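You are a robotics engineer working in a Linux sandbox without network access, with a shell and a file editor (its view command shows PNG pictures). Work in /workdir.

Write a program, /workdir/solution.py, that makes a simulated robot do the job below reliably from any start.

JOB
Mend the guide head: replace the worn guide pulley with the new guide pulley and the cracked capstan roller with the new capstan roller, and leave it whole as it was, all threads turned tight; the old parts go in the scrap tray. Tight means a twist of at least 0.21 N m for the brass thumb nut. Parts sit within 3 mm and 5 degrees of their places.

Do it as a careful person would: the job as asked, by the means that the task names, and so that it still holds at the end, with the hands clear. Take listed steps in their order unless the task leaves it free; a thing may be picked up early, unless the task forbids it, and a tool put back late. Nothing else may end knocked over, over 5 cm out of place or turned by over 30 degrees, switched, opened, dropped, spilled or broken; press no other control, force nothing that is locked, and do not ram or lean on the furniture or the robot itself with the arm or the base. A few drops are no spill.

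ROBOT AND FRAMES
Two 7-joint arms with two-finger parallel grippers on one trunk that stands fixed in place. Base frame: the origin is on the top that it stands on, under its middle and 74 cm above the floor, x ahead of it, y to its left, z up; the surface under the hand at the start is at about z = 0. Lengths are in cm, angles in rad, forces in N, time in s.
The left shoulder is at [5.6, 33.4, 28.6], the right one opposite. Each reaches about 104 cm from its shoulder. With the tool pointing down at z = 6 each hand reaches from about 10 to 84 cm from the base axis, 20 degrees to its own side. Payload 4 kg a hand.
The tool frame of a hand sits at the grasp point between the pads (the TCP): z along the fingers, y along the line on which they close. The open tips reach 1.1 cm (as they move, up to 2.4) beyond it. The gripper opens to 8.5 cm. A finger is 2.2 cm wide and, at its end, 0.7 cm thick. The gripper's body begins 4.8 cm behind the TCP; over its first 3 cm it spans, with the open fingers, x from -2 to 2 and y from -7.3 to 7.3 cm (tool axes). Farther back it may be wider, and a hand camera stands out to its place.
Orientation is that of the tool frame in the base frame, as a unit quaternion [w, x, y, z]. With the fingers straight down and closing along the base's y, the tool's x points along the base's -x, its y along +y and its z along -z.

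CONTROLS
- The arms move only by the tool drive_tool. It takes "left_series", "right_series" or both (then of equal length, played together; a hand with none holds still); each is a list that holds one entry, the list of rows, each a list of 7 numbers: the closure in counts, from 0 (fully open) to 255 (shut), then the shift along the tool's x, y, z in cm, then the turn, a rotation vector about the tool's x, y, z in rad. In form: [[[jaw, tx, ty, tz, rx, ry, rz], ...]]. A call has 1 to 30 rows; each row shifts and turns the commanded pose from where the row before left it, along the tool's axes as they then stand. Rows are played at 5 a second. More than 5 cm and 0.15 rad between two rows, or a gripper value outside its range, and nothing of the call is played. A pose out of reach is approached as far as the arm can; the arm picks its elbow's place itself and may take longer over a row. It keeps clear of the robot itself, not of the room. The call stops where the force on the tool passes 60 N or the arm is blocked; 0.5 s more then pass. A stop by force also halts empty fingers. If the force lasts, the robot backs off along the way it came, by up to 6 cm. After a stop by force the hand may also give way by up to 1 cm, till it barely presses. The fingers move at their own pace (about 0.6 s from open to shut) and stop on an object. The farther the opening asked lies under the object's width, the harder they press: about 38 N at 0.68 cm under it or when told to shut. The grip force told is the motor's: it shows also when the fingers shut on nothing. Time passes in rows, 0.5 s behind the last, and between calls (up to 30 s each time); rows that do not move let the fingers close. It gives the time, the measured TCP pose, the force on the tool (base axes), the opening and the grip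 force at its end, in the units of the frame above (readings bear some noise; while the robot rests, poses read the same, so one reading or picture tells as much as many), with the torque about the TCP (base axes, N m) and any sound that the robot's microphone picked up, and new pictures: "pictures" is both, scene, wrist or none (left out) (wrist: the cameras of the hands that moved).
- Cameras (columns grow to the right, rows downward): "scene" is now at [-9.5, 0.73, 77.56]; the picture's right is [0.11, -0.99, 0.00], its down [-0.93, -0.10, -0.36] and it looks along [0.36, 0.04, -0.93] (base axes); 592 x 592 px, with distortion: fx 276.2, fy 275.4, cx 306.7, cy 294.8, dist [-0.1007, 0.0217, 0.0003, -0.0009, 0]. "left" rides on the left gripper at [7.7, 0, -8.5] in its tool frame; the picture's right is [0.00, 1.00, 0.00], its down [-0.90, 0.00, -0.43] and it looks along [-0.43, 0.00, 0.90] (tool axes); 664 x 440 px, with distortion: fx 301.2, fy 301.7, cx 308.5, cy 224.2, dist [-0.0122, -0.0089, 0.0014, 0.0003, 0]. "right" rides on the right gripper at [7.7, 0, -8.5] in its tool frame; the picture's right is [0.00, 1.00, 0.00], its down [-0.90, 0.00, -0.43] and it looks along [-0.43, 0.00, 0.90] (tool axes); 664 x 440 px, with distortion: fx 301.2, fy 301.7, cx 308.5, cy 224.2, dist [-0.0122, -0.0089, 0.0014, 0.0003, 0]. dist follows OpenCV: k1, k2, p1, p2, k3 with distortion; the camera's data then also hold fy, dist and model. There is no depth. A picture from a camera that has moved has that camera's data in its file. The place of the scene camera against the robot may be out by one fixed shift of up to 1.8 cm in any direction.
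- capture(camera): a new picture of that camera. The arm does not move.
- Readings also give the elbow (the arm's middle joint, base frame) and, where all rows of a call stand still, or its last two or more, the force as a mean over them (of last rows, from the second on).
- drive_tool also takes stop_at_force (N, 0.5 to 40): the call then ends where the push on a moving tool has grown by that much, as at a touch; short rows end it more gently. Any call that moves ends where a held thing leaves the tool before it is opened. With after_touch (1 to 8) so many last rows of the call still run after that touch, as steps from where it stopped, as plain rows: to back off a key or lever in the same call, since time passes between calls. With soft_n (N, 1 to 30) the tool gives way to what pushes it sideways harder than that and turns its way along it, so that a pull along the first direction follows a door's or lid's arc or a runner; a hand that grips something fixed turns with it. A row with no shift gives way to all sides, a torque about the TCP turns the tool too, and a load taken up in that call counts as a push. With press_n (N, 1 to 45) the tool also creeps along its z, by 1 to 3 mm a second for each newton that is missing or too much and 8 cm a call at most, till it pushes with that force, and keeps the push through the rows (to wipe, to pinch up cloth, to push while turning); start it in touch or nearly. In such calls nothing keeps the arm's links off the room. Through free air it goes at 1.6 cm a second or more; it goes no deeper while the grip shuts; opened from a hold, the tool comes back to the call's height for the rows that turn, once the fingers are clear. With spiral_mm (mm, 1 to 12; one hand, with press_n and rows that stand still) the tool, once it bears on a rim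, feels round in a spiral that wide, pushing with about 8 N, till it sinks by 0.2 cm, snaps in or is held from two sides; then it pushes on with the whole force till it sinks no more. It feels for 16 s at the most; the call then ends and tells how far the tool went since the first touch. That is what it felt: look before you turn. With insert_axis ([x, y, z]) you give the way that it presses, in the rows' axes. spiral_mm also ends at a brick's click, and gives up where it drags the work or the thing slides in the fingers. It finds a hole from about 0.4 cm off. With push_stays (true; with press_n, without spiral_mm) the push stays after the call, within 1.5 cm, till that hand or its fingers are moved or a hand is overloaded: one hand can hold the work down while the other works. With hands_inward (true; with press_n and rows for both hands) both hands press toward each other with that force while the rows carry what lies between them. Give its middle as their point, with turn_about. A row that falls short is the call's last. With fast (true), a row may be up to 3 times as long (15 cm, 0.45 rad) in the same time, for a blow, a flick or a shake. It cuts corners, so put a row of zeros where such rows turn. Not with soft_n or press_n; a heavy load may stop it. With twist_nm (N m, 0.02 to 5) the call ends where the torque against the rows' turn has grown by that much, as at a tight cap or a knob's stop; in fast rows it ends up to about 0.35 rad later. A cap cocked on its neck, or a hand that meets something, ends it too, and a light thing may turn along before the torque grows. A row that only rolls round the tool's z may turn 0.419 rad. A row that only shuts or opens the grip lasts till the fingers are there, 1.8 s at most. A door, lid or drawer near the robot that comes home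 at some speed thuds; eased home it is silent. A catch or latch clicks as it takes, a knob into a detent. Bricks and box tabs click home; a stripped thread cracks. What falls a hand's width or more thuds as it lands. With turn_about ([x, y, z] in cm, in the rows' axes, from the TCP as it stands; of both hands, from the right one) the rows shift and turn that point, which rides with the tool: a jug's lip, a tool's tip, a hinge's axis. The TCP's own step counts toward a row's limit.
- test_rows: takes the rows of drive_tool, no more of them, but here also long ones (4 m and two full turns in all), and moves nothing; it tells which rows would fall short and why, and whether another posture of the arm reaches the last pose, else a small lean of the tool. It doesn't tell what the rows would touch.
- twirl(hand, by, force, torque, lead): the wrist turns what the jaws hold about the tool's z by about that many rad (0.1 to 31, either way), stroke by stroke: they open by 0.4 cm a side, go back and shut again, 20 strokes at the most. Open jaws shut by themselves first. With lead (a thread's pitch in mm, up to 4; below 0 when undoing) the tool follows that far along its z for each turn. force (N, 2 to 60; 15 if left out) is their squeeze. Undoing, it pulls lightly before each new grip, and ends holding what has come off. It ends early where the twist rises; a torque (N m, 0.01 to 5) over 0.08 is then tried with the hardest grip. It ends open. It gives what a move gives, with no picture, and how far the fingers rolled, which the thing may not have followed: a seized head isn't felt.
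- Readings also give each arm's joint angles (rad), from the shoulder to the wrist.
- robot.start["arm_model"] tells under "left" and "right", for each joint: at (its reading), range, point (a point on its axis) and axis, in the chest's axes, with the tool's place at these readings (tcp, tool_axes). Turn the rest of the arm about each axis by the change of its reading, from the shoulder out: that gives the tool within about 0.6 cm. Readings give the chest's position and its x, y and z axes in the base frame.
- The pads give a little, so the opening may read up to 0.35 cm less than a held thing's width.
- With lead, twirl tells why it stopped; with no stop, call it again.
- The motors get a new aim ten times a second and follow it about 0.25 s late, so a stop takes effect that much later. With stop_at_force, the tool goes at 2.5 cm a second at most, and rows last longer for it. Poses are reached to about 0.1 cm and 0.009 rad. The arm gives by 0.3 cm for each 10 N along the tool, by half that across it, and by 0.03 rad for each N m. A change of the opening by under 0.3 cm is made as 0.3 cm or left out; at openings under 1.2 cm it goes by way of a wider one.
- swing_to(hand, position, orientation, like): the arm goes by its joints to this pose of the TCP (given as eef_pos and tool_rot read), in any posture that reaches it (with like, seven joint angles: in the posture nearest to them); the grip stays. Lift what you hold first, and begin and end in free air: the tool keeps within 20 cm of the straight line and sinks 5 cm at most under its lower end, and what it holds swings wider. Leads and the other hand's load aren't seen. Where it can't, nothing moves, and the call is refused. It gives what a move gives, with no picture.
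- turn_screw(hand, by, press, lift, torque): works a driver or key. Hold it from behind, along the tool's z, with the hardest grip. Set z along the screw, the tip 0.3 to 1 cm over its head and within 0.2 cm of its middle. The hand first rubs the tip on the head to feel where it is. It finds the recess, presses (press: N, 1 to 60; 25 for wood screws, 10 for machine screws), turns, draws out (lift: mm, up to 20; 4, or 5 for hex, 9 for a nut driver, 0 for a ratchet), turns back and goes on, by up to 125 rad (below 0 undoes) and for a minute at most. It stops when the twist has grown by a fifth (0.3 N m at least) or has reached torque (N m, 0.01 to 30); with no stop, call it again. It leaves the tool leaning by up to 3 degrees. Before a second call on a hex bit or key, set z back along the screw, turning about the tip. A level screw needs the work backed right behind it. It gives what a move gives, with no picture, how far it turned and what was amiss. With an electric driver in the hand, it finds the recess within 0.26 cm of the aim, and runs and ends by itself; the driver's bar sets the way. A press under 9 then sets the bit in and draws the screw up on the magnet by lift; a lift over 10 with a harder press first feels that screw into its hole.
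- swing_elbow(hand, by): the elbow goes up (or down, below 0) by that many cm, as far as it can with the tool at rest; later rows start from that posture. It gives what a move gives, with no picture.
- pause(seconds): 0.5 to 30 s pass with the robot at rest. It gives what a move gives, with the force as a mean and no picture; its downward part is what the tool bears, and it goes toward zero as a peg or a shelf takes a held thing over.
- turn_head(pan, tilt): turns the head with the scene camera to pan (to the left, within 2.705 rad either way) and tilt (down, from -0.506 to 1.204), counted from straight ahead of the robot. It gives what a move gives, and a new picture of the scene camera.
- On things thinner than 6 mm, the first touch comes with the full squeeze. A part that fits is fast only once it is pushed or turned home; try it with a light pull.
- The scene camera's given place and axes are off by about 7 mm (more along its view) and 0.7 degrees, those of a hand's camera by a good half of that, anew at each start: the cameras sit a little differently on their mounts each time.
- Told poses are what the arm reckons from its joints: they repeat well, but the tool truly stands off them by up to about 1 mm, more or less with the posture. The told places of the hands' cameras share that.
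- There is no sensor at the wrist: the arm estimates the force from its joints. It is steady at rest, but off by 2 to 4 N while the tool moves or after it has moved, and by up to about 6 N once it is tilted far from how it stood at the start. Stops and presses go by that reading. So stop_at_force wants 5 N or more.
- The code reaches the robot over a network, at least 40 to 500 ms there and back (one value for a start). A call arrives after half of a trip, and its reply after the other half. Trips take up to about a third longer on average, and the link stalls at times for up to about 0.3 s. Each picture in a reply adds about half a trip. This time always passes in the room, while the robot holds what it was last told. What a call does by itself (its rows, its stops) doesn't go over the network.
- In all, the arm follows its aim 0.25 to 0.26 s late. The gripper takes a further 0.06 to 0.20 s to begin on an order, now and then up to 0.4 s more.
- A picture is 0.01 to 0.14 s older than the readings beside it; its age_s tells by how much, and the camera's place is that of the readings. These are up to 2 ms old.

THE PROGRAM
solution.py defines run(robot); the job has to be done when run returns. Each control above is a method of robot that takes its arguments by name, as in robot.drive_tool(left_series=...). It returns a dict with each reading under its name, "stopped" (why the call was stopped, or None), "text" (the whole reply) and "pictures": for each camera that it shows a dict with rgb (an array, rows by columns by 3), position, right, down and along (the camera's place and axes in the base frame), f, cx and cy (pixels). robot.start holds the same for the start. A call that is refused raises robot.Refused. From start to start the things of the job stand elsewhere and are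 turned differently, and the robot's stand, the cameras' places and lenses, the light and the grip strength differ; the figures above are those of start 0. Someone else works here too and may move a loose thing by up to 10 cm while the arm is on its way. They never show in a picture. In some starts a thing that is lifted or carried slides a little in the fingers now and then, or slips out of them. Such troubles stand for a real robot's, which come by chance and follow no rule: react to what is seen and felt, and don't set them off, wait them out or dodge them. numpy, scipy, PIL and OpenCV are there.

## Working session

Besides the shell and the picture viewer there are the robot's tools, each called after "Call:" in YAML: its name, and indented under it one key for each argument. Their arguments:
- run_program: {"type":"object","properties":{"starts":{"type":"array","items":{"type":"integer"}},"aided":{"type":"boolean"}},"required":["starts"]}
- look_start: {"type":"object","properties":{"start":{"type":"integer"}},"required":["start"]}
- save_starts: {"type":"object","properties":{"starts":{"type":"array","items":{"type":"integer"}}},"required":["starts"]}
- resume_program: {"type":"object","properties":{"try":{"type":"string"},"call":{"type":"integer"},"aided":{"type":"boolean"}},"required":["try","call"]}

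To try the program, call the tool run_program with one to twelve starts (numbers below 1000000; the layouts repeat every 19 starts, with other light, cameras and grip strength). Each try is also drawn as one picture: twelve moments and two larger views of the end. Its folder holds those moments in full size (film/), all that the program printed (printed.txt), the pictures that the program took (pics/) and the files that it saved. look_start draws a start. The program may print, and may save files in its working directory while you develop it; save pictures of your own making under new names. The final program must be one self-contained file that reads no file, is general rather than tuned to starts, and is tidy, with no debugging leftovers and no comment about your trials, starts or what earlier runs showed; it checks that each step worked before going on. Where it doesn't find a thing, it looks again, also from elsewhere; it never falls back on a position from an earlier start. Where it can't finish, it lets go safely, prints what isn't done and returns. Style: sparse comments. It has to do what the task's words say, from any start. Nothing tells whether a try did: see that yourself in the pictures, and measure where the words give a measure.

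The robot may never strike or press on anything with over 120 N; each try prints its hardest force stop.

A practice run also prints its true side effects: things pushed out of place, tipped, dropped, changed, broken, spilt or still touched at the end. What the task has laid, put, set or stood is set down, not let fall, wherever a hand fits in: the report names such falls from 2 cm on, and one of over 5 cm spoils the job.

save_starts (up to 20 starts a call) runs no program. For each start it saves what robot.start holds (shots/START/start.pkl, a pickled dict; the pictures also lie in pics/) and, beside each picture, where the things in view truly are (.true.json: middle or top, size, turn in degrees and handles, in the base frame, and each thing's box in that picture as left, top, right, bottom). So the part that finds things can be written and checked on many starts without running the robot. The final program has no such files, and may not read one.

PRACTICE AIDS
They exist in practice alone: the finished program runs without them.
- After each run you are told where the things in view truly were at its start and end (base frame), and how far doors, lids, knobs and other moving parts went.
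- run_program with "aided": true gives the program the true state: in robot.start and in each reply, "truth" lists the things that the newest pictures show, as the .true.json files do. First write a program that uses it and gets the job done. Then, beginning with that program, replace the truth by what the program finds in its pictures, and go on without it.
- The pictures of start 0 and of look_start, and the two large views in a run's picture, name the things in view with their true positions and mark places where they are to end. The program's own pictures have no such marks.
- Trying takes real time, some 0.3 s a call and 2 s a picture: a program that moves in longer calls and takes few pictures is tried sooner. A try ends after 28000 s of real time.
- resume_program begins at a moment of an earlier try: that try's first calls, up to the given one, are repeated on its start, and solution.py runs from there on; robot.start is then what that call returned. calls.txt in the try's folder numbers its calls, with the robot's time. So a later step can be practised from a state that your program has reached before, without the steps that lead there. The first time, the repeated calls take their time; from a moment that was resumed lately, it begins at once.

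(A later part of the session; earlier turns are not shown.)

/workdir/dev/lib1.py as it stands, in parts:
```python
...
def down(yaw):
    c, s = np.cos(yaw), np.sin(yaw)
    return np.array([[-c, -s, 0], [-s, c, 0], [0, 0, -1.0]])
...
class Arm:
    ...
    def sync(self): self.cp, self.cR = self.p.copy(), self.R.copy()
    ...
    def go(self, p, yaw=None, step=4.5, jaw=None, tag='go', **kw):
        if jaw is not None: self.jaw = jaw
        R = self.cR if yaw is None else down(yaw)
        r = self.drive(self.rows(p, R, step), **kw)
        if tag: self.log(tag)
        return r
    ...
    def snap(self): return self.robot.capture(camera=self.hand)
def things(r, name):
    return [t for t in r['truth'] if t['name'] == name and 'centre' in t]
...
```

Call:
resume_program:
  try: "006_start0"
  call: 114
  aided: true

```text
start 0: the program ran to its end; ended at 302 s after 51 calls; force stops 0; side effects: none; picture: runs/013_start0/film.png
truly, at the start (base frame, cm): guide pulley middle [30.5, 10.8, 2.3], turned -90.0 degrees; capstan roller middle [30.3, -11.5, 1.1], turned -94.0 degrees; guide pulley middle [44.6, -7.6, 1.1], turned 57.0 degrees; bridge bar middle [30.5, 5.0, 4.1], turned -90.0 degrees; brass thumb nut middle [30.5, 15.0, 5.3], turned -90.0 degrees; brass thumb nut middle [30.5, -5.0, 5.3], turned -90.0 degrees; worn guide pulley middle [30.5, -0.8, 2.3], turned -90.0 degrees; cracked capstan roller middle [30.5, 5.0, 2.3], turned -90.0 degrees; scrap tray top [31.0, 29.0, 0.4], turned -90.0 degrees; scrap tray middle [31.0, 29.0, 1.8], turned -90.0 degrees; clamp knob middle [34.0, 51.5, 1.0], turned 0.0 degrees; unpolished connector middle [24.0, 47.1, 3.6], turned -90.0 degrees; guide head plate middle [30.5, 5.0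, 2.7], turned -90.0 degrees; leaflet middle [61.6, 2.1, 13.3], turned -96.0 degrees; unpolished connector middle [24.0, 56.7, 3.6], turned -90.0 degrees; brass collar middle [34.0, 60.5, 0.6], turned 0.0 degrees
truly, at the end (base frame, cm): guide pulley middle [30.5, 10.4, 2.3], turned -89.0 degrees; capstan roller middle [30.3, -11.5, 1.1], turned -94.0 degrees; guide pulley middle [44.6, -7.6, 1.1], turned 57.0 degrees; bridge bar middle [41.1, 12.0, 0.5], turned -90.0 degrees; brass thumb nut middle [19.0, 15.0, 0.8], turned 45.0 degrees; brass thumb nut middle [18.9, -5.0, 0.8], turned 45.0 degrees; worn guide pulley middle [30.7, -1.2, 2.3], turned -89.0 degrees; cracked capstan roller middle [30.6, 4.6, 2.3], turned -89.0 degrees; scrap tray top [31.0, 29.0, 0.4], turned -90.0 degrees; guide head plate middle [30.6, 4.6, 2.7], turned -89.0 degrees; scrap tray middle [31.0, 29.0, 1.8], turned -90.0 degrees; leaflet middle [61.6, 2.1, 13.3], turned -96.0 degrees; clamp knob middle [34.0, 51.5, 1.0], turned 0.0 degrees; unpolished connector middle [24.0, 47.1, 3.6], turned -90.0 degrees; unpolished connector middle [24.0, 56.7, 3.6], turned -90.0 degrees; brass collar middle [34.0, 60.5, 0.6], turned 0.0 degrees
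gain, or is held from two sides; the commanded pose is now the measured one
spiral   t270.7 p[30.6   4.61  5.99] yaw -88.4 tilt [ 1.56 -1.68] F[-0.2  2.3  3.5] M[-0.49 -0.15  0.02] w2.41 g38.1 q7 0.677 the right tool went since the first touch: [-0.25, -0.33, -0.98]
[([30.6, 4.6, 4.1], -89.0, 2), ([30.6, 4.6, 2.7], -89.0, 0)]
  STOPPED stopped in row 10 (right hand): it sank and bears again, or is held from two sides; the commanded pose is now the measured one
spiral   t282.1 p[30.52  4.65  5.96] yaw -89.2 tilt [0.4  0.41] F[0.8 0.5 3.2] M[-0.36 -0.07  0.34] w2.41 g37.7 q7 0.696 the right tool went since the first touch: [0.02, -0.56, -1.72]
[([30.6, 4.7, 4.1], -89.0, 0), ([30.6, 4.6, 2.7], -89.0, 0)]
  STOPPED stopped in row 7 (right hand): the force on the tool changed by as much as was asked; the commanded pose now lies on the row's line, as far along as the tool got
go       t292.7 p[30.71 -5.47  4.97] yaw -89.9 tilt [-0.08 -0.24] F[-1.2  0.   2.2] M[-0.12 -0.27  0.16] w4.09 g0.1 q7 0.833
jaw      t293.9 p[30.71 -5.47  4.98] yaw -89.9 tilt [-0.08 -0.08] F[-0.9  0.4  2. ] M[-0.22 -0.22  0.13] w1.6 g37.6 q7 0.834
go       t294.6 p[30.71 -5.47  4.98] yaw -89.9 tilt [-0.08 -0.24] F[-0.9  0.8 -0.7] M[-0.18 -0.16  0.13] w1.6 g38.2 q7 0.833
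[([41.1, 12.0, 0.5], -90.0, 0), ([30.6, 4.6, 2.7], -89.0, 0)]
go       t295.4 p[30.68 -5.48  4.98] yaw -90.0 tilt [-0.08 -0.24] F[-0.9  1.8 -7.3] M[-0.25 -0.36  0.13] w1.6 g37.9 q7 0.831
[([41.1, 12.0, 0.5], -90.0, 0), ([30.6, 4.6, 2.7], -89.0, 0)]
go       t296.2 p[30.75 -5.48  5.08] yaw -89.8 tilt [-0.16 -0.32] F[-0.8  1.8 -7.7] M[-0.26 -0.12  0.19] w1.6 g37.4 q7 0.833
[([41.1, 12.0, 0.5], -90.0, 0), ([30.6, 4.6, 2.7], -89.0, 0)]
go       t296.9 p[30.74 -5.45  5.29] yaw -89.9 tilt [-0.08 -0.24] F[ 0.5  2.  -8.9] M[-0.28  0.07  0.03] w1.6 g37.8 q7 0.829
[([41.1, 12.0, 0.5], -90.0, 0), ([30.6, 4.6, 2.8], -89.0, 1)]
go       t297.7 p[30.74 -5.43  5.41] yaw -89.9 tilt [-0.08 -0.24] F[-0.6  2.7 -8.8] M[-0.38 -0.13  0.05] w1.6 g37.6 q7 0.829
[([41.1, 12.0, 0.5], -90.0, 0), ([30.6, 4.7, 2.9], -89.0, 1)]
go       t298.5 p[30.73 -5.41  5.63] yaw -89.9 tilt [-0.08 -0.24] F[-1.2  2.  -7.9] M[-0.26 -0.19  0.  ] w1.6 g37.3 q7 0.827
[([41.1, 12.0, 0.5], -90.0, 0), ([30.6, 4.7, 3.0], -89.0, 2)]
go       t300.4 p[30.71 -5.51  4.99] yaw -90.0 tilt [-0.08 -0.08] F[ 0.1 -2.3 -0.1] M[-0.21  0.14  0.13] w1.6 g38.3 q7 0.831
jaw      t301.6 p[30.71 -5.44  4.94] yaw -90.0 tilt [0.   0.16] F[0.  0.6 2. ] M[-0.11  0.03  0.09] w5.15 g0.0 q7 0.831
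```

```bash
cd /workdir; R=$(ls -d runs/* | tail -1); grep -v STOPPED $R/printed.txt | head -14 | cut -c1-190
```

```text
[0, 0] 0 [30.63  4.97  8.18] [30.6   4.99  6.  ] -89.8 [-0.1  0.7  2.7] [([30.6, 5.0, 4.1], -90.0, 0), ([30.6, 4.9, 2.7], -90.0, 0)]
[0.12, 0] 0 [30.79  4.83  8.24] [30.83  4.9   7.71] -89.8 [0.1 0.5 1.6] [([30.8, 4.9, 5.8], -90.0, 0), ([30.6, 4.9, 2.7], -90.0, 0)]
[0, 0.12] 0 [30.53  4.96  8.25] [30.53  4.98  6.  ] -89.8 [-0.2  0.6  1.5] [([30.5, 5.0, 4.1], -90.0, 0), ([30.6, 4.9, 2.7], -90.0, 0)]
[-0.18, 0] 0 [30.46  4.85  8.22] [30.49  4.97  6.01] -89.8 [ 0.6 -0.3  2.6] [([30.5, 5.0, 4.1], -90.0, 0), ([30.6, 4.9, 2.7], -90.0, 0)]
[0, -0.18] 0 [30.55  4.66  8.24] [30.61  4.71  7.71] -89.9 [-0.6 -1.2  0.9] [([30.6, 4.7, 5.8], -90.0, 0), ([30.6, 4.9, 2.7], -90.0, 0)]
[0, 0] 0.8 [30.53  4.85  8.15] [30.5   4.87  7.49] -89.0 [0.9 0.2 0.6] [([30.5, 4.9, 5.6], -89.0, 1), ([30.6, 4.9, 2.7], -90.0, 0)]
[0, 0] -1.3 [30.66  4.84  8.2 ] [30.69  4.86  6.89] -90.8 [ 0.  -0.6  2.9] [([30.7, 4.9, 5.0], -91.0, 5), ([30.6, 4.9, 2.7], -90.0, 0)]
[0, 0.28] 0 [30.55  5.07  8.23] [30.66  5.07  6.91] -89.7 [-0.1  0.9 -0.2] [([30.7, 5.1, 5.0], -90.0, 3), ([30.6, 5.0, 2.7], -90.0, 0)]
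spiral   t270.7 p[30.6   4.61  5.99] yaw -88.4 tilt [ 1.56 -1.68] F[-0.2  2.3  3.5] M[-0.49 -0.15  0.02] w2.41 g38.1 q7 0.677 the right tool went since the first touch: [-0.25, -0.33, -0.98]
[([30.6, 4.6, 4.1], -89.0, 2), ([30.6, 4.6, 2.7], -89.0, 0)]
spiral   t282.1 p[30.52  4.65  5.96] yaw -89.2 tilt [0.4  0.41] F[0.8 0.5 3.2] M[-0.36 -0.07  0.34] w2.41 g37.7 q7 0.696 the right tool went since the first touch: [0.02, -0.56, -1.72]
[([30.6, 4.7, 4.1], -89.0, 0), ([30.6, 4.6, 2.7], -89.0, 0)]
go       t292.7 p[30.71 -5.47  4.97] yaw -89.9 tilt [-0.08 -0.24] F[-1.2  0.   2.2] M[-0.12 -0.27  0.16] w4.09 g0.1 q7 0.833
jaw      t293.9 p[30.71 -5.47  4.98] yaw -89.9 tilt [-0.08 -0.08] F[-0.9  0.4  2. ] M[-0.22 -0.22  0.13] w1.6 g37.6 q7 0.834
```

```bash
cd /workdir; cat > dev/geo.py <<'E'
import cv2,json,numpy as np,glob
from scipy.spatial.transform import Rotation as Rot
from scipy.optimize import least_squares
np.set_printoptions(precision=3, suppress=True, linewidth=200)
def load(path):
    d=json.load(open(path[:-4]+'.json')); d['rgb']=cv2.imread(path)[:,:,::-1].copy(); return d
class View:
    def __init__(s,pic,fix=np.zeros(6)):
        s.pic=pic; s.rgb=pic['rgb'].astype(np.float32)
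        A=np.array([pic['right'],pic['down'],pic['along']],float).T
        u,_,vt=np.linalg.svd(A); s.R0=u@vt; s.C0=np.array(pic['position'],float)
        s.f=np.array([pic['f'],pic.get('fy',pic['f'])]); s.c=np.array([pic['cx'],pic['cy']]); s.k=np.array(pic['dist'],float)
        s.adjust(fix)
    def adjust(s,fix):
        s.C=s.C0+s.R0@fix[:3]; s.R=s.R0@Rot.from_rotvec(fix[3:]).as_matrix(); return s
    def project(s,P):
        q=(np.asarray(P,float)-s.C)@s.R; z=np.maximum(q[...,2],1e-3)
        x,y=q[...,0]/z,q[...,1]/z; r=x*x+y*y; k1,k2,p1,p2,k3=s.k
        g=1+r*(k1+r*(k2+r*k3))
        uv=np.stack([x*g+2*p1*x*y+p2*(r+2*x*x),y*g+p1*(r+2*y*y)+2*p2*x*y],-1)*s.f+s.c
        uv[r>3]=-1e3
        return uv
    def ortho(s,c,h,z,res):
        xs=c[0]+np.arange(-h[0],h[0]+res/2,res); ys=c[1]+np.arange(-h[1],h[1]+res/2,res)
        P=np.stack(np.broadcast_arrays(xs[:,None],ys[None,:],z),-1)
        uv=s.project(P).astype(np.float32)
        return cv2.remap(s.rgb,uv[...,0],uv[...,1],cv2.INTER_CUBIC),P
E
python3 - <<'E'
import sys; sys.path.insert(0,'dev')
from geo import *
def cr(p,box,s):
    im=cv2.imread(p); x0,y0,x1,y1=box
    return cv2.resize(im[y0:y1,x0:x1],None,fx=s,fy=s,interpolation=cv2.INTER_CUBIC)
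a=cr('runs/007_start0/pics/198_right.png',(235,225,395,375),3.5)
b=cr('runs/006_start0/pics/085_right.png',(260,205,367,325),4.375*1.0)
c=cr('runs/007_start0/pics/171_right.png',(200,60,430,210),3.5)
print(a.shape,b.shape,c.shape)
cv2.imwrite('pics/m.png',np.hstack([a,b[:525],c]))
E
```

```text
(525, 560, 3) (525, 468, 3) (525, 805, 3)
```

View /workdir/pics/m.png

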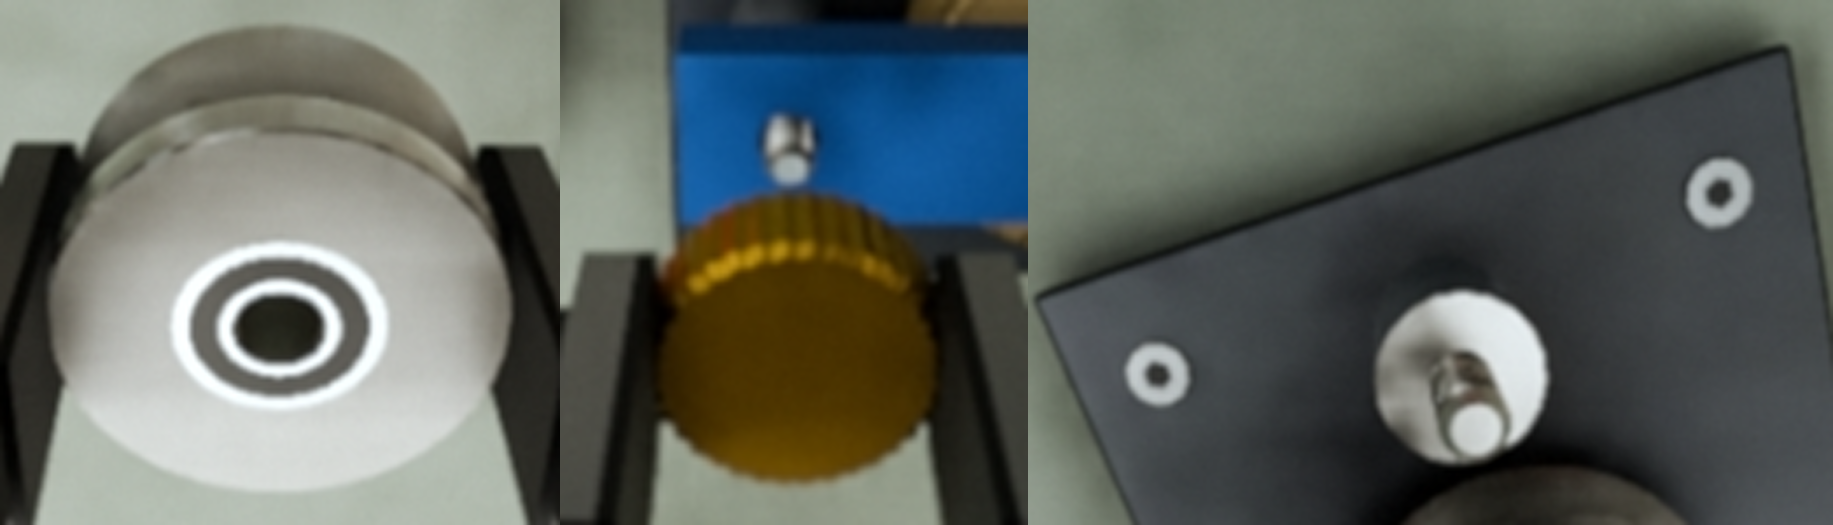

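```bash
cd /workdir; cat > solution.py <<'E'
import sys,time; sys.path.insert(0,'/workdir/dev')
from lib1 import *
def lean(yaw,l): return down(yaw)@Rot.from_rotvec([0,l,0]).as_matrix()
def run(robot):
    A = Arm(robot,'right'); L=Arm(robot,'left')
    def park(H,s):
        H.go([H.p[0],H.p[1],38],tag=None); H.go([28.5,60*s,38],50*D*s,tag='park')
    park(L,1); park(A,-1)
    r=robot.turn_head(pan=0.0,tilt=1.204)
    T=r['truth']; pickle.dump(T,open('truth.pkl','wb'))
    P=np.array(things(r,'guide head plate')[0]['centre'][:2])
    parts=[t['centre'] for t in T if t['name'] in('capstan roller','guide pulley') and t['centre'][2]<2]
    tray=things(r,'scrap tray')
    def test(H,p,yaw,l):
        R=lean(yaw,l); R0=H.cR
        rv=Rot.from_matrix(R0.T@R).as_rotvec()
        rows=[[0]+list(R0.T@(np.array([p[0],p[1],14])-H.cp))+list(rv),[0]+list(R.T@np.array([0,0,p[2]-14]))+[0,0,0]]
        t=robot.test_rows(**{H.hand+'_series':[[list(map(float,x)) for x in rows]]})['text']
        return '.' if 'short' not in t else ('o' if 'other arm' in t else 'b' if 'body' in t else 'J')
    for H,s in ((A,-1),(L,1)):
        H.go([30,0,38],0,tag=None); H.go([P[0],P[1],22],0,tag='over')
        views=[(0,0,22,0),(0,0,15,90*s),(2,0,24,150*s),(0,0,16,-50*s),(0,10*s*-1,11,90*s),(0,-10,11,0),(0,10,11,0),(-4,4,14,20*s)]
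        for dx,dy,z,y in views:
            y0=H.yaw/D
            if abs(y-y0)>170: H.go(H.cp,(y+y0)/2*D,tag=None)
            H.go([P[0]+dx,P[1]+dy,z],y*D,tag=None)
            if np.linalg.norm(H.p-H.cp)>0.3: print('short',H.hand,dx,dy,z,y,H.r['text'][-200:]); H.sync()
            H.snap()
        H.go([P[0],P[1],22],0,tag=None)
        for c in parts+[[t['centre'][0]+dx,t['centre'][1]+dy,0] for t in tray for dx,dy in((3,2.4),(-3,2.4))]:
            print(H.hand,c,[ ''.join(test(H,[c[0],c[1],2.6],y*D*s,l*D) for y in (-90,-45,0,45,90,135,170)) for l in (0,-25,25)])
        for c in parts:
            if 27<np.hypot(c[0]-6,c[1]-33.4*s)<68:
                H.go([c[0],c[1],16],0,tag=None); H.snap(); H.go([c[0],c[1],7],0,tag=None); 
                if np.linalg.norm(H.p-H.cp)>0.3: print('short',H.hand,c,H.r['text'][-200:]); H.sync()
                H.snap(); H.go([c[0],c[1],16],0,tag=None)
        H.go([30,0,30],0,tag=None)
        if s<0:
            rng=np.random.default_rng(0); E=[]
            for k in range(8):
                t=np.array([30,0])+rng.uniform(-3,3,2); e=[]
                H.go([t[0],t[1],30],tag=None); H.go([t[0],t[1],28],tag=None); e.append(H.p[:2]-t)
                for dz in (0.7,0.4,0.4):
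                    d=np.zeros(3); d[2]=-dz
                    if k%2: d[:2]=-e[-1]
                    H.go(H.cp+d,tag=None,step=0.3); e.append(H.p[:2]-t)
                E.append(e); H.cp[:2]+=0
                if k%2: H.go([t[0],t[1],H.cp[2]+1],tag=None)
            pickle.dump(E,open('land.pkl','wb'))
        park(H,s)
E
```

```text
(no output)
```

Call:
run_program:
  starts: [20,23,25,28,33,37]
  aided: true

```text
start 20: the program crashed; ended at 10 s after 5 calls; force stops 0; side effects: none; picture: runs/014_start20/film.png
truly, at the start (base frame, cm): guide pulley middle [30.5, 15.8, 2.3], turned -90.0 degrees; capstan roller middle [28.2, -24.4, 1.1], turned -176.0 degrees; guide pulley middle [16.7, -15.9, 1.1], turned 55.0 degrees; bridge bar middle [30.5, 10.0, 4.1], turned -90.0 degrees; brass thumb nut middle [30.5, 20.0, 5.3], turned -90.0 degrees; brass thumb nut middle [30.5, 0.0, 5.3], turned -90.0 degrees; worn guide pulley middle [30.5, 4.2, 2.3], turned -90.0 degrees; cracked capstan roller middle [30.5, 10.0, 2.3], turned -90.0 degrees; scrap tray top [31.0, 34.0, 0.4], turned -90.0 degrees; leaflet middle [60.5, 2.3, 13.3], turned -78.0 degrees; guide head plate middle [30.5, 10.0, 2.7], turned -90.0 degrees; clamp knob middle [34.0, 56.5, 1.0], turned 0.0 degrees; scrap tray middle [31.0, 34.0, 1.8], turned -90.0 degrees; unpolished connector middle [24.0, 52.1, 3.6], turned -90.0 degrees; unpolished connector middle [24.0, 55.3, 3.6], turned -90.0 degrees; unpolished connector middle [24.0, 58.5, 3.6], turned -90.0 degrees
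truly, at the end (base frame, cm): guide pulley middle [30.5, 15.8, 2.3], turned -90.0 degrees; capstan roller middle [28.2, -24.4, 1.1], turned -176.0 degrees; guide pulley middle [16.7, -15.9, 1.1], turned 55.0 degrees; bridge bar middle [30.5, 10.0, 4.1], turned -90.0 degrees; brass thumb nut middle [30.5, 20.0, 5.3], turned -90.0 degrees; brass thumb nut middle [30.5, 0.0, 5.3], turned -90.0 degrees; worn guide pulley middle [30.5, 4.2, 2.3], turned -90.0 degrees; cracked capstan roller middle [30.5, 10.0, 2.3], turned -90.0 degrees; scrap tray top [31.0, 34.0, 0.4], turned -90.0 degrees; unpolished connector middle [24.0, 58.5, 3.6], turned -90.0 degrees; unpolished connector middle [24.0, 61.7, 3.6], turned -90.0 degrees; unpolished connector middle [24.0, 55.3, 3.6], turned -90.0 degrees; unpolished connector middle [24.0, 64.9, 3.6], turned -90.0 degrees; unpolished connector middle [24.0, 52.1, 3.6], turned -90.0 degrees; clamp knob middle [34.0, 56.5, 1.0], turned 0.0 degrees; brass collar middle [34.0, 65.5, 0.6], turned 0.0 degrees
park     t3.0 p[28.46 60.01 38.03] yaw 50.2 tilt [ 0.2  -0.16] F[ 0.2 -0.4 -0.5] M[ 0.08 -0.1  -0.14] w8.51 g0.1 q7 -2.887
park     t8.6 p[ 28.57 -60.01  38.06] yaw -50.1 tilt [0.05 0.1 ] F[1.6 0.3 0.3] M[-0.04  0.33 -0.01] w8.51 g0.1 q7 2.902
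Traceback (most recent call last):
  File "solution.py", line 11, in run
    P=np.array(things(r,'guide head plate')[0]['centre'][:2])
               ~~~~~~~~~~~~~~~~~~~~~~~~~~~~^^^
IndexError: list index out of range

start 23: the program crashed; ended at 13 s after 5 calls; force stops 0; side effects: none; picture: runs/014_start23/film.png
truly, at the start (base frame, cm): guide pulley middle [25.5, 20.8, 2.3], turned -90.0 degrees; capstan roller middle [27.7, -3.4, 1.1], turned 33.0 degrees; guide pulley middle [13.4, 6.1, 1.1], turned 121.0 degrees; bridge bar middle [25.5, 15.0, 4.1], turned -90.0 degrees; brass thumb nut middle [25.5, 25.0, 5.3], turned -90.0 degrees; brass thumb nut middle [25.5, 5.0, 5.3], turned -90.0 degrees; worn guide pulley middle [25.5, 9.2, 2.3], turned -90.0 degrees; cracked capstan roller middle [25.5, 15.0, 2.3], turned -90.0 degrees; scrap tray top [26.0, 39.0, 0.4], turned -90.0 degrees; guide head plate middle [25.5, 15.0, 2.7], turned -90.0 degrees; leaflet middle [55.0, 24.3, 13.3], turned -82.0 degrees; clamp knob middle [29.0, 61.5, 1.0], turned 0.0 degrees; scrap tray middle [26.0, 39.0, 1.8], turned -90.0 degrees; brass collar middle [29.0, 70.5, 0.6], turned 0.0 degrees; leaflet middle [51.9, 85.0, 13.3], turned -90.0 degrees; unpolished connector middle [19.0, 69.9, 3.6], turned -90.0 degrees
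truly, at the end (base frame, cm): guide pulley middle [25.5, 20.8, 2.3], turned -90.0 degrees; capstan roller middle [27.7, -3.4, 1.1], turned 33.0 degrees; guide pulley middle [13.4, 6.1, 1.1], turned 121.0 degrees; bridge bar middle [25.5, 15.0, 4.1], turned -90.0 degrees; brass thumb nut middle [25.5, 25.0, 5.3], turned -90.0 degrees; brass thumb nut middle [25.5, 5.0, 5.3], turned -90.0 degrees; worn guide pulley middle [25.5, 9.2, 2.3], turned -90.0 degrees; cracked capstan roller middle [25.5, 15.0, 2.3], turned -90.0 degrees; scrap tray top [26.0, 39.0, 0.4], turned -90.0 degrees; clamp knob middle [29.0, 61.5, 1.0], turned 0.0 degrees; brass collar middle [29.0, 70.5, 0.6], turned 0.0 degrees; scrap tray middle [26.0, 39.0, 1.8], turned -90.0 degrees; eight-way polishing jig middle [25.5, 85.0, 5.6], turned -90.0 degrees
park     t3.4 p[28.45 60.   38.02] yaw 50.2 tilt [-0.01 -0.26] F[-1.  -1.8  0.5] M[ 0.33 -0.32  0.02] w8.53 g0.0 q7 -3.028
park     t10.7 p[ 28.53 -60.07  37.99] yaw -50.0 tilt [ 0.1  -0.05] F[-0.1  1.1 -0.5] M[-0.14  0.09  0.17] w8.53 g0.1 q7 2.901
Traceback (most recent call last):
  File "solution.py", line 11, in run
    P=np.array(things(r,'guide head plate')[0]['centre'][:2])
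               ~~~~~~~~~~~~~~~~~~~~~~~~~~~~^^^
IndexError: list index out of range

start 25: the program crashed; ended at 12 s after 5 calls; force stops 0; side effects: none; picture: runs/014_start25/film.png
truly, at the start (base frame, cm): guide pulley middle [25.5, -4.2, 2.3], turned -90.0 degrees; capstan roller middle [22.6, -31.2, 1.1], turned -156.0 degrees; guide pulley middle [15.2, -1.3, 1.1], turned -133.0 degrees; bridge bar middle [25.5, -10.0, 4.1], turned -90.0 degrees; brass thumb nut middle [25.5, 0.0, 5.3], turned -90.0 degrees; brass thumb nut middle [25.5, -20.0, 5.3], turned -90.0 degrees; worn guide pulley middle [25.5, -15.8, 2.3], turned -90.0 degrees; cracked capstan roller middle [25.5, -10.0, 2.3], turned -90.0 degrees; scrap tray top [26.0, 14.0, 0.4], turned -90.0 degrees; leaflet middle [47.1, -21.0, 13.3], turned -98.0 degrees; scrap tray middle [26.0, 14.0, 1.8], turned -90.0 degrees; clamp knob middle [29.0, 36.5, 1.0], turned 0.0 degrees; unpolished connector middle [19.0, 32.1, 3.6], turned -90.0 degrees; unpolished connector middle [19.0, 35.3, 3.6], turned -90.0 degrees; guide head plate middle [25.5, -10.0, 2.7], turned -90.0 degrees; unpolished connector middle [19.0, 38.5, 3.6], turned -90.0 degrees
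truly, at the end (base frame, cm): guide pulley middle [25.5, -4.2, 2.3], turned -90.0 degrees; capstan roller middle [22.6, -31.2, 1.1], turned -156.0 degrees; guide pulley middle [15.2, -1.3, 1.1], turned -133.0 degrees; bridge bar middle [25.5, -10.0, 4.1], turned -90.0 degrees; brass thumb nut middle [25.5, 0.0, 5.3], turned -90.0 degrees; brass thumb nut middle [25.5, -20.0, 5.3], turned -90.0 degrees; worn guide pulley middle [25.5, -15.8, 2.3], turned -90.0 degrees; cracked capstan roller middle [25.5, -10.0, 2.3], turned -90.0 degrees; scrap tray top [26.0, 14.0, 0.4], turned -90.0 degrees; eight-way polishing jig middle [25.5, 60.0, 5.6], turned -90.0 degrees; leaflet middle [51.9, 60.0, 13.3], turned -90.0 degrees; brass collar middle [29.0, 45.5, 0.6], turned 0.0 degrees; unpolished connector middle [19.0, 41.7, 3.6], turned -90.0 degrees; star clamp middle [30.0, 77.0, 1.7], turned -80.0 degrees; unpolished connector middle [19.0, 38.5, 3.6], turned -90.0 degrees; clamp knob middle [29.0, 36.5, 1.0], turned 0.0 degrees
park     t5.8 p[28.39 60.06 38.  ] yaw 50.1 tilt [ 0.15 -0.31] F[ 0.2 -0.7 -0.9] M[ 0.16 -0.02  0.08] w8.51 g0.1 q7 3.049
park     t10.0 p[ 28.6  -59.96  37.93] yaw -50.1 tilt [-0.16  0.2 ] F[-4.4  2.1  1.6] M[-0.22 -0.65 -0.2 ] w8.51 g0.0 q7 2.559
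Traceback (most recent call last):
  File "solution.py", line 11, in run
    P=np.array(things(r,'guide head plate')[0]['centre'][:2])
               ~~~~~~~~~~~~~~~~~~~~~~~~~~~~^^^
IndexError: list index out of range

start 28: the program crashed; ended at 13 s after 5 calls; force stops 0; side effects: none; picture: runs/014_start28/film.png
truly, at the start (base frame, cm): guide pulley middle [30.5, 15.8, 2.3], turned -90.0 degrees; capstan roller middle [7.8, 8.1, 1.1], turned -2.0 degrees; guide pulley middle [41.9, 1.5, 1.1], turned -180.0 degrees; bridge bar middle [30.5, 10.0, 4.1], turned -90.0 degrees; brass thumb nut middle [30.5, 20.0, 5.3], turned -90.0 degrees; brass thumb nut middle [30.5, 0.0, 5.3], turned -90.0 degrees; worn guide pulley middle [30.5, 4.2, 2.3], turned -90.0 degrees; cracked capstan roller middle [30.5, 10.0, 2.3], turned -90.0 degrees; scrap tray top [31.0, 34.0, 0.4], turned -90.0 degrees; clamp knob middle [34.0, 56.5, 1.0], turned 0.0 degrees; leaflet middle [58.4, 10.3, 13.3], turned -86.0 degrees; guide head plate middle [30.5, 10.0, 2.7], turned -90.0 degrees; scrap tray middle [31.0, 34.0, 1.8], turned -90.0 degrees; unpolished connector middle [24.0, 52.1, 3.6], turned -90.0 degrees; brass collar middle [34.0, 65.5, 0.6], turned 0.0 degrees; leaflet middle [56.9, 80.0, 13.3], turned -90.0 degrees
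truly, at the end (base frame, cm): guide pulley middle [30.5, 15.8, 2.3], turned -90.0 degrees; capstan roller middle [7.8, 8.1, 1.1], turned -2.0 degrees; guide pulley middle [41.9, 1.5, 1.1], turned -180.0 degrees; bridge bar middle [30.5, 10.0, 4.1], turned -90.0 degrees; brass thumb nut middle [30.5, 20.0, 5.3], turned -90.0 degrees; brass thumb nut middle [30.5, 0.0, 5.3], turned -90.0 degrees; worn guide pulley middle [30.5, 4.2, 2.3], turned -90.0 degrees; cracked capstan roller middle [30.5, 10.0, 2.3], turned -90.0 degrees; scrap tray top [31.0, 34.0, 0.4], turned -90.0 degrees; unpolished connector middle [24.0, 55.3, 3.6], turned -90.0 degrees; unpolished connector middle [24.0, 52.1, 3.6], turned -90.0 degrees; clamp knob middle [34.0, 56.5, 1.0], turned 0.0 degrees; brass collar middle [34.0, 65.5, 0.6], turned 0.0 degrees; eight-way polishing jig middle [30.5, 80.0, 5.6], turned -90.0 degrees
park     t4.6 p[28.6  60.04 37.97] yaw 49.9 tilt [0.01 0.26] F[ 0.9 -0.9 -0.2] M[0.15 0.1  0.2 ] w8.52 g0.0 q7 -2.831
park     t10.9 p[ 28.56 -60.03  38.03] yaw -49.7 tilt [ 0.21 -0.1 ] F[ 1.   0.4 -0.1] M[-0.22  0.24  0.04] w8.52 g0.0 q7 2.906
Traceback (most recent call last):
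  File "solution.py", line 11, in run
    P=np.array(things(r,'guide head plate')[0]['centre'][:2])
               ~~~~~~~~~~~~~~~~~~~~~~~~~~~~^^^
IndexError: list index out of range

start 33: the program crashed; ended at 13 s after 5 calls; force stops 0; side effects: none; picture: runs/014_start33/film.png
truly, at the start (base frame, cm): guide pulley middle [25.5, 20.8, 2.3], turned -90.0 degrees; capstan roller middle [13.2, 10.5, 1.1], turned -45.0 degrees; guide pulley middle [35.0, 18.5, 1.1], turned -158.0 degrees; bridge bar middle [25.5, 15.0, 4.1], turned -90.0 degrees; brass thumb nut middle [25.5, 25.0, 5.3], turned -90.0 degrees; brass thumb nut middle [25.5, 5.0, 5.3], turned -90.0 degrees; worn guide pulley middle [25.5, 9.2, 2.3], turned -90.0 degrees; cracked capstan roller middle [25.5, 15.0, 2.3], turned -90.0 degrees; scrap tray top [26.0, 39.0, 0.4], turned -90.0 degrees; leaflet middle [54.0, 10.9, 13.3], turned -81.0 degrees; guide head plate middle [25.5, 15.0, 2.7], turned -90.0 degrees; clamp knob middle [29.0, 61.5, 1.0], turned 0.0 degrees; brass collar middle [29.0, 70.5, 0.6], turned 0.0 degrees; scrap tray middle [26.0, 39.0, 1.8], turned -90.0 degrees; leaflet middle [51.9, 85.0, 13.3], turned -90.0 degrees
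truly, at the end (base frame, cm): guide pulley middle [25.5, 20.8, 2.3], turned -90.0 degrees; capstan roller middle [13.2, 10.5, 1.1], turned -45.0 degrees; guide pulley middle [35.0, 18.5, 1.1], turned -158.0 degrees; bridge bar middle [25.5, 15.0, 4.1], turned -90.0 degrees; brass thumb nut middle [25.5, 25.0, 5.3], turned -90.0 degrees; brass thumb nut middle [25.5, 5.0, 5.3], turned -90.0 degrees; worn guide pulley middle [25.5, 9.2, 2.3], turned -90.0 degrees; cracked capstan roller middle [25.5, 15.0, 2.3], turned -90.0 degrees; scrap tray top [26.0, 39.0, 0.4], turned -90.0 degrees; clamp knob middle [29.0, 61.5, 1.0], turned 0.0 degrees; brass collar middle [29.0, 70.5, 0.6], turned 0.0 degrees; scrap tray middle [26.0, 39.0, 1.8], turned -90.0 degrees; eight-way polishing jig middle [25.5, 85.0, 5.6], turned -90.0 degrees; leaflet middle [51.9, 85.0, 13.3], turned -90.0 degrees
park     t4.3 p[28.56 60.01 38.  ] yaw 50.1 tilt [ 0.2  -0.16] F[ 0.1  0.1 -0.1] M[-0.03 -0.01 -0.16] w8.53 g0.1 q7 -3.042
park     t11.3 p[ 28.43 -60.03  37.89] yaw -49.9 tilt [-0.16  0.2 ] F[0.1 2.4 0. ] M[-0.32  0.18  0.08] w8.53 g0.1 q7 2.899
Traceback (most recent call last):
  File "solution.py", line 11, in run
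    P=np.array(things(r,'guide head plate')[0]['centre'][:2])
               ~~~~~~~~~~~~~~~~~~~~~~~~~~~~^^^
IndexError: list index out of range

start 37: the program crashed; ended at 12 s after 5 calls; force stops 0; side effects: none; picture: runs/014_start37/film.png
truly, at the start (base frame, cm): guide pulley middle [20.5, 5.8, 2.3], turned -90.0 degrees; capstan roller middle [4.9, -23.4, 1.1], turned 88.0 degrees; guide pulley middle [33.4, -3.0, 1.1], turned 127.0 degrees; bridge bar middle [20.5, 0.0, 4.1], turned -90.0 degrees; brass thumb nut middle [20.5, 10.0, 5.3], turned -90.0 degrees; brass thumb nut middle [20.5, -10.0, 5.3], turned -90.0 degrees; worn guide pulley middle [20.5, -5.8, 2.3], turned -90.0 degrees; cracked capstan roller middle [20.5, 0.0, 2.3], turned -90.0 degrees; scrap tray top [21.0, 24.0, 0.4], turned -90.0 degrees; leaflet middle [50.6, 2.1, 13.3], turned -94.0 degrees; guide head plate middle [20.5, 0.0, 2.7], turned -90.0 degrees; scrap tray middle [21.0, 24.0, 1.8], turned -90.0 degrees; patching chart middle [79.1, -13.0, 13.3], turned 90.0 degrees; clamp knob middle [24.0, 46.5, 1.0], turned 0.0 degrees
truly, at the end (base frame, cm): guide pulley middle [20.5, 5.8, 2.3], turned -90.0 degrees; capstan roller middle [4.9, -23.4, 1.1], turned 88.0 degrees; guide pulley middle [33.4, -3.0, 1.1], turned 127.0 degrees; bridge bar middle [20.5, 0.0, 4.1], turned -90.0 degrees; brass thumb nut middle [20.5, 10.0, 5.3], turned -90.0 degrees; brass thumb nut middle [20.5, -10.0, 5.3], turned -90.0 degrees; worn guide pulley middle [20.5, -5.8, 2.3], turned -90.0 degrees; cracked capstan roller middle [20.5, 0.0, 2.3], turned -90.0 degrees; scrap tray top [21.0, 24.0, 0.4], turned -90.0 degrees; leaflet middle [46.9, 70.0,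 13.3], turned -90.0 degrees; brass collar middle [24.0, 55.5, 0.6], turned 0.0 degrees; eight-way polishing jig middle [20.5, 70.0, 5.6], turned -90.0 degrees; clamp knob middle [24.0, 46.5, 1.0], turned 0.0 degrees
park     t4.4 p[28.51 59.91 38.  ] yaw 50.1 tilt [-0.1  -0.05] F[ 0.7 -0.8 -0.3] M[ 0.12  0.09 -0.06] w8.5 g0.0 q7 2.955
park     t10.2 p[ 28.53 -60.06  37.98] yaw -49.9 tilt [0.15 0.06] F[-1.3 -0.1 -0.7] M[ 0.18 -0.25 -0.05] w8.5 g0.1 q7 3.056
Traceback (most recent call last):
  File "solution.py", line 11, in run
    P=np.array(things(r,'guide head plate')[0]['centre'][:2])
               ~~~~~~~~~~~~~~~~~~~~~~~~~~~~^^^
IndexError: list index out of range
```

```bash
cd /workdir; for R in $(ls -d runs/* | tail -6); do echo $R; grep -v "^park\|^over\|^right joints\|^chest\|^head" $R/printed.txt | cut -c1-200; done; python3 -c "
import pickle,glob,numpy as np
E=np.array([pickle.load(open(f,'rb')) for f in sorted(glob.glob('runs/*/land.pkl'))])
print(E.shape)
for k in (0,1): print(k,np.sqrt((E[:,k::2]**2).sum(-1).mean((0,1))), np.abs(np.linalg.norm(E[:,k::2],axis=-1)).max((0,1)))
d=np.diff(E[:,0::2],axis=2); print(np.sqrt((d**2).sum(-1).mean((0,1))))
"
```

```text
runs/014_start20
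Traceback (most recent call last):
  File "solution.py", line 11, in run
    P=np.array(things(r,'guide head plate')[0]['centre'][:2])
               ~~~~~~~~~~~~~~~~~~~~~~~~~~~~^^^
IndexError: list index out of range
runs/014_start23
Traceback (most recent call last):
  File "solution.py", line 11, in run
    P=np.array(things(r,'guide head plate')[0]['centre'][:2])
               ~~~~~~~~~~~~~~~~~~~~~~~~~~~~^^^
IndexError: list index out of range
runs/014_start25
Traceback (most recent call last):
  File "solution.py", line 11, in run
    P=np.array(things(r,'guide head plate')[0]['centre'][:2])
               ~~~~~~~~~~~~~~~~~~~~~~~~~~~~^^^
IndexError: list index out of range
runs/014_start28
Traceback (most recent call last):
  File "solution.py", line 11, in run
    P=np.array(things(r,'guide head plate')[0]['centre'][:2])
               ~~~~~~~~~~~~~~~~~~~~~~~~~~~~^^^
IndexError: list index out of range
runs/014_start33
Traceback (most recent call last):
  File "solution.py", line 11, in run
    P=np.array(things(r,'guide head plate')[0]['centre'][:2])
               ~~~~~~~~~~~~~~~~~~~~~~~~~~~~^^^
IndexError: list index out of range
runs/014_start37
Traceback (most recent call last):
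  File "solution.py", line 11, in run
    P=np.array(things(r,'guide head plate')[0]['centre'][:2])
               ~~~~~~~~~~~~~~~~~~~~~~~~~~~~^^^
IndexError: list index out of range
(0,)Traceback (most recent call last):
  File "<string>", line 5, in <module>
    for k in (0,1): print(k,np.sqrt((E[:,k::2]**2).sum(-1).mean((0,1))), np.abs(np.linalg.norm(E[:,k::2],axis=-1)).max((0,1)))
                                     ~^^^^^^^^
IndexError: too many indices for array: array is 1-dimensional, but 2 were indexed
```

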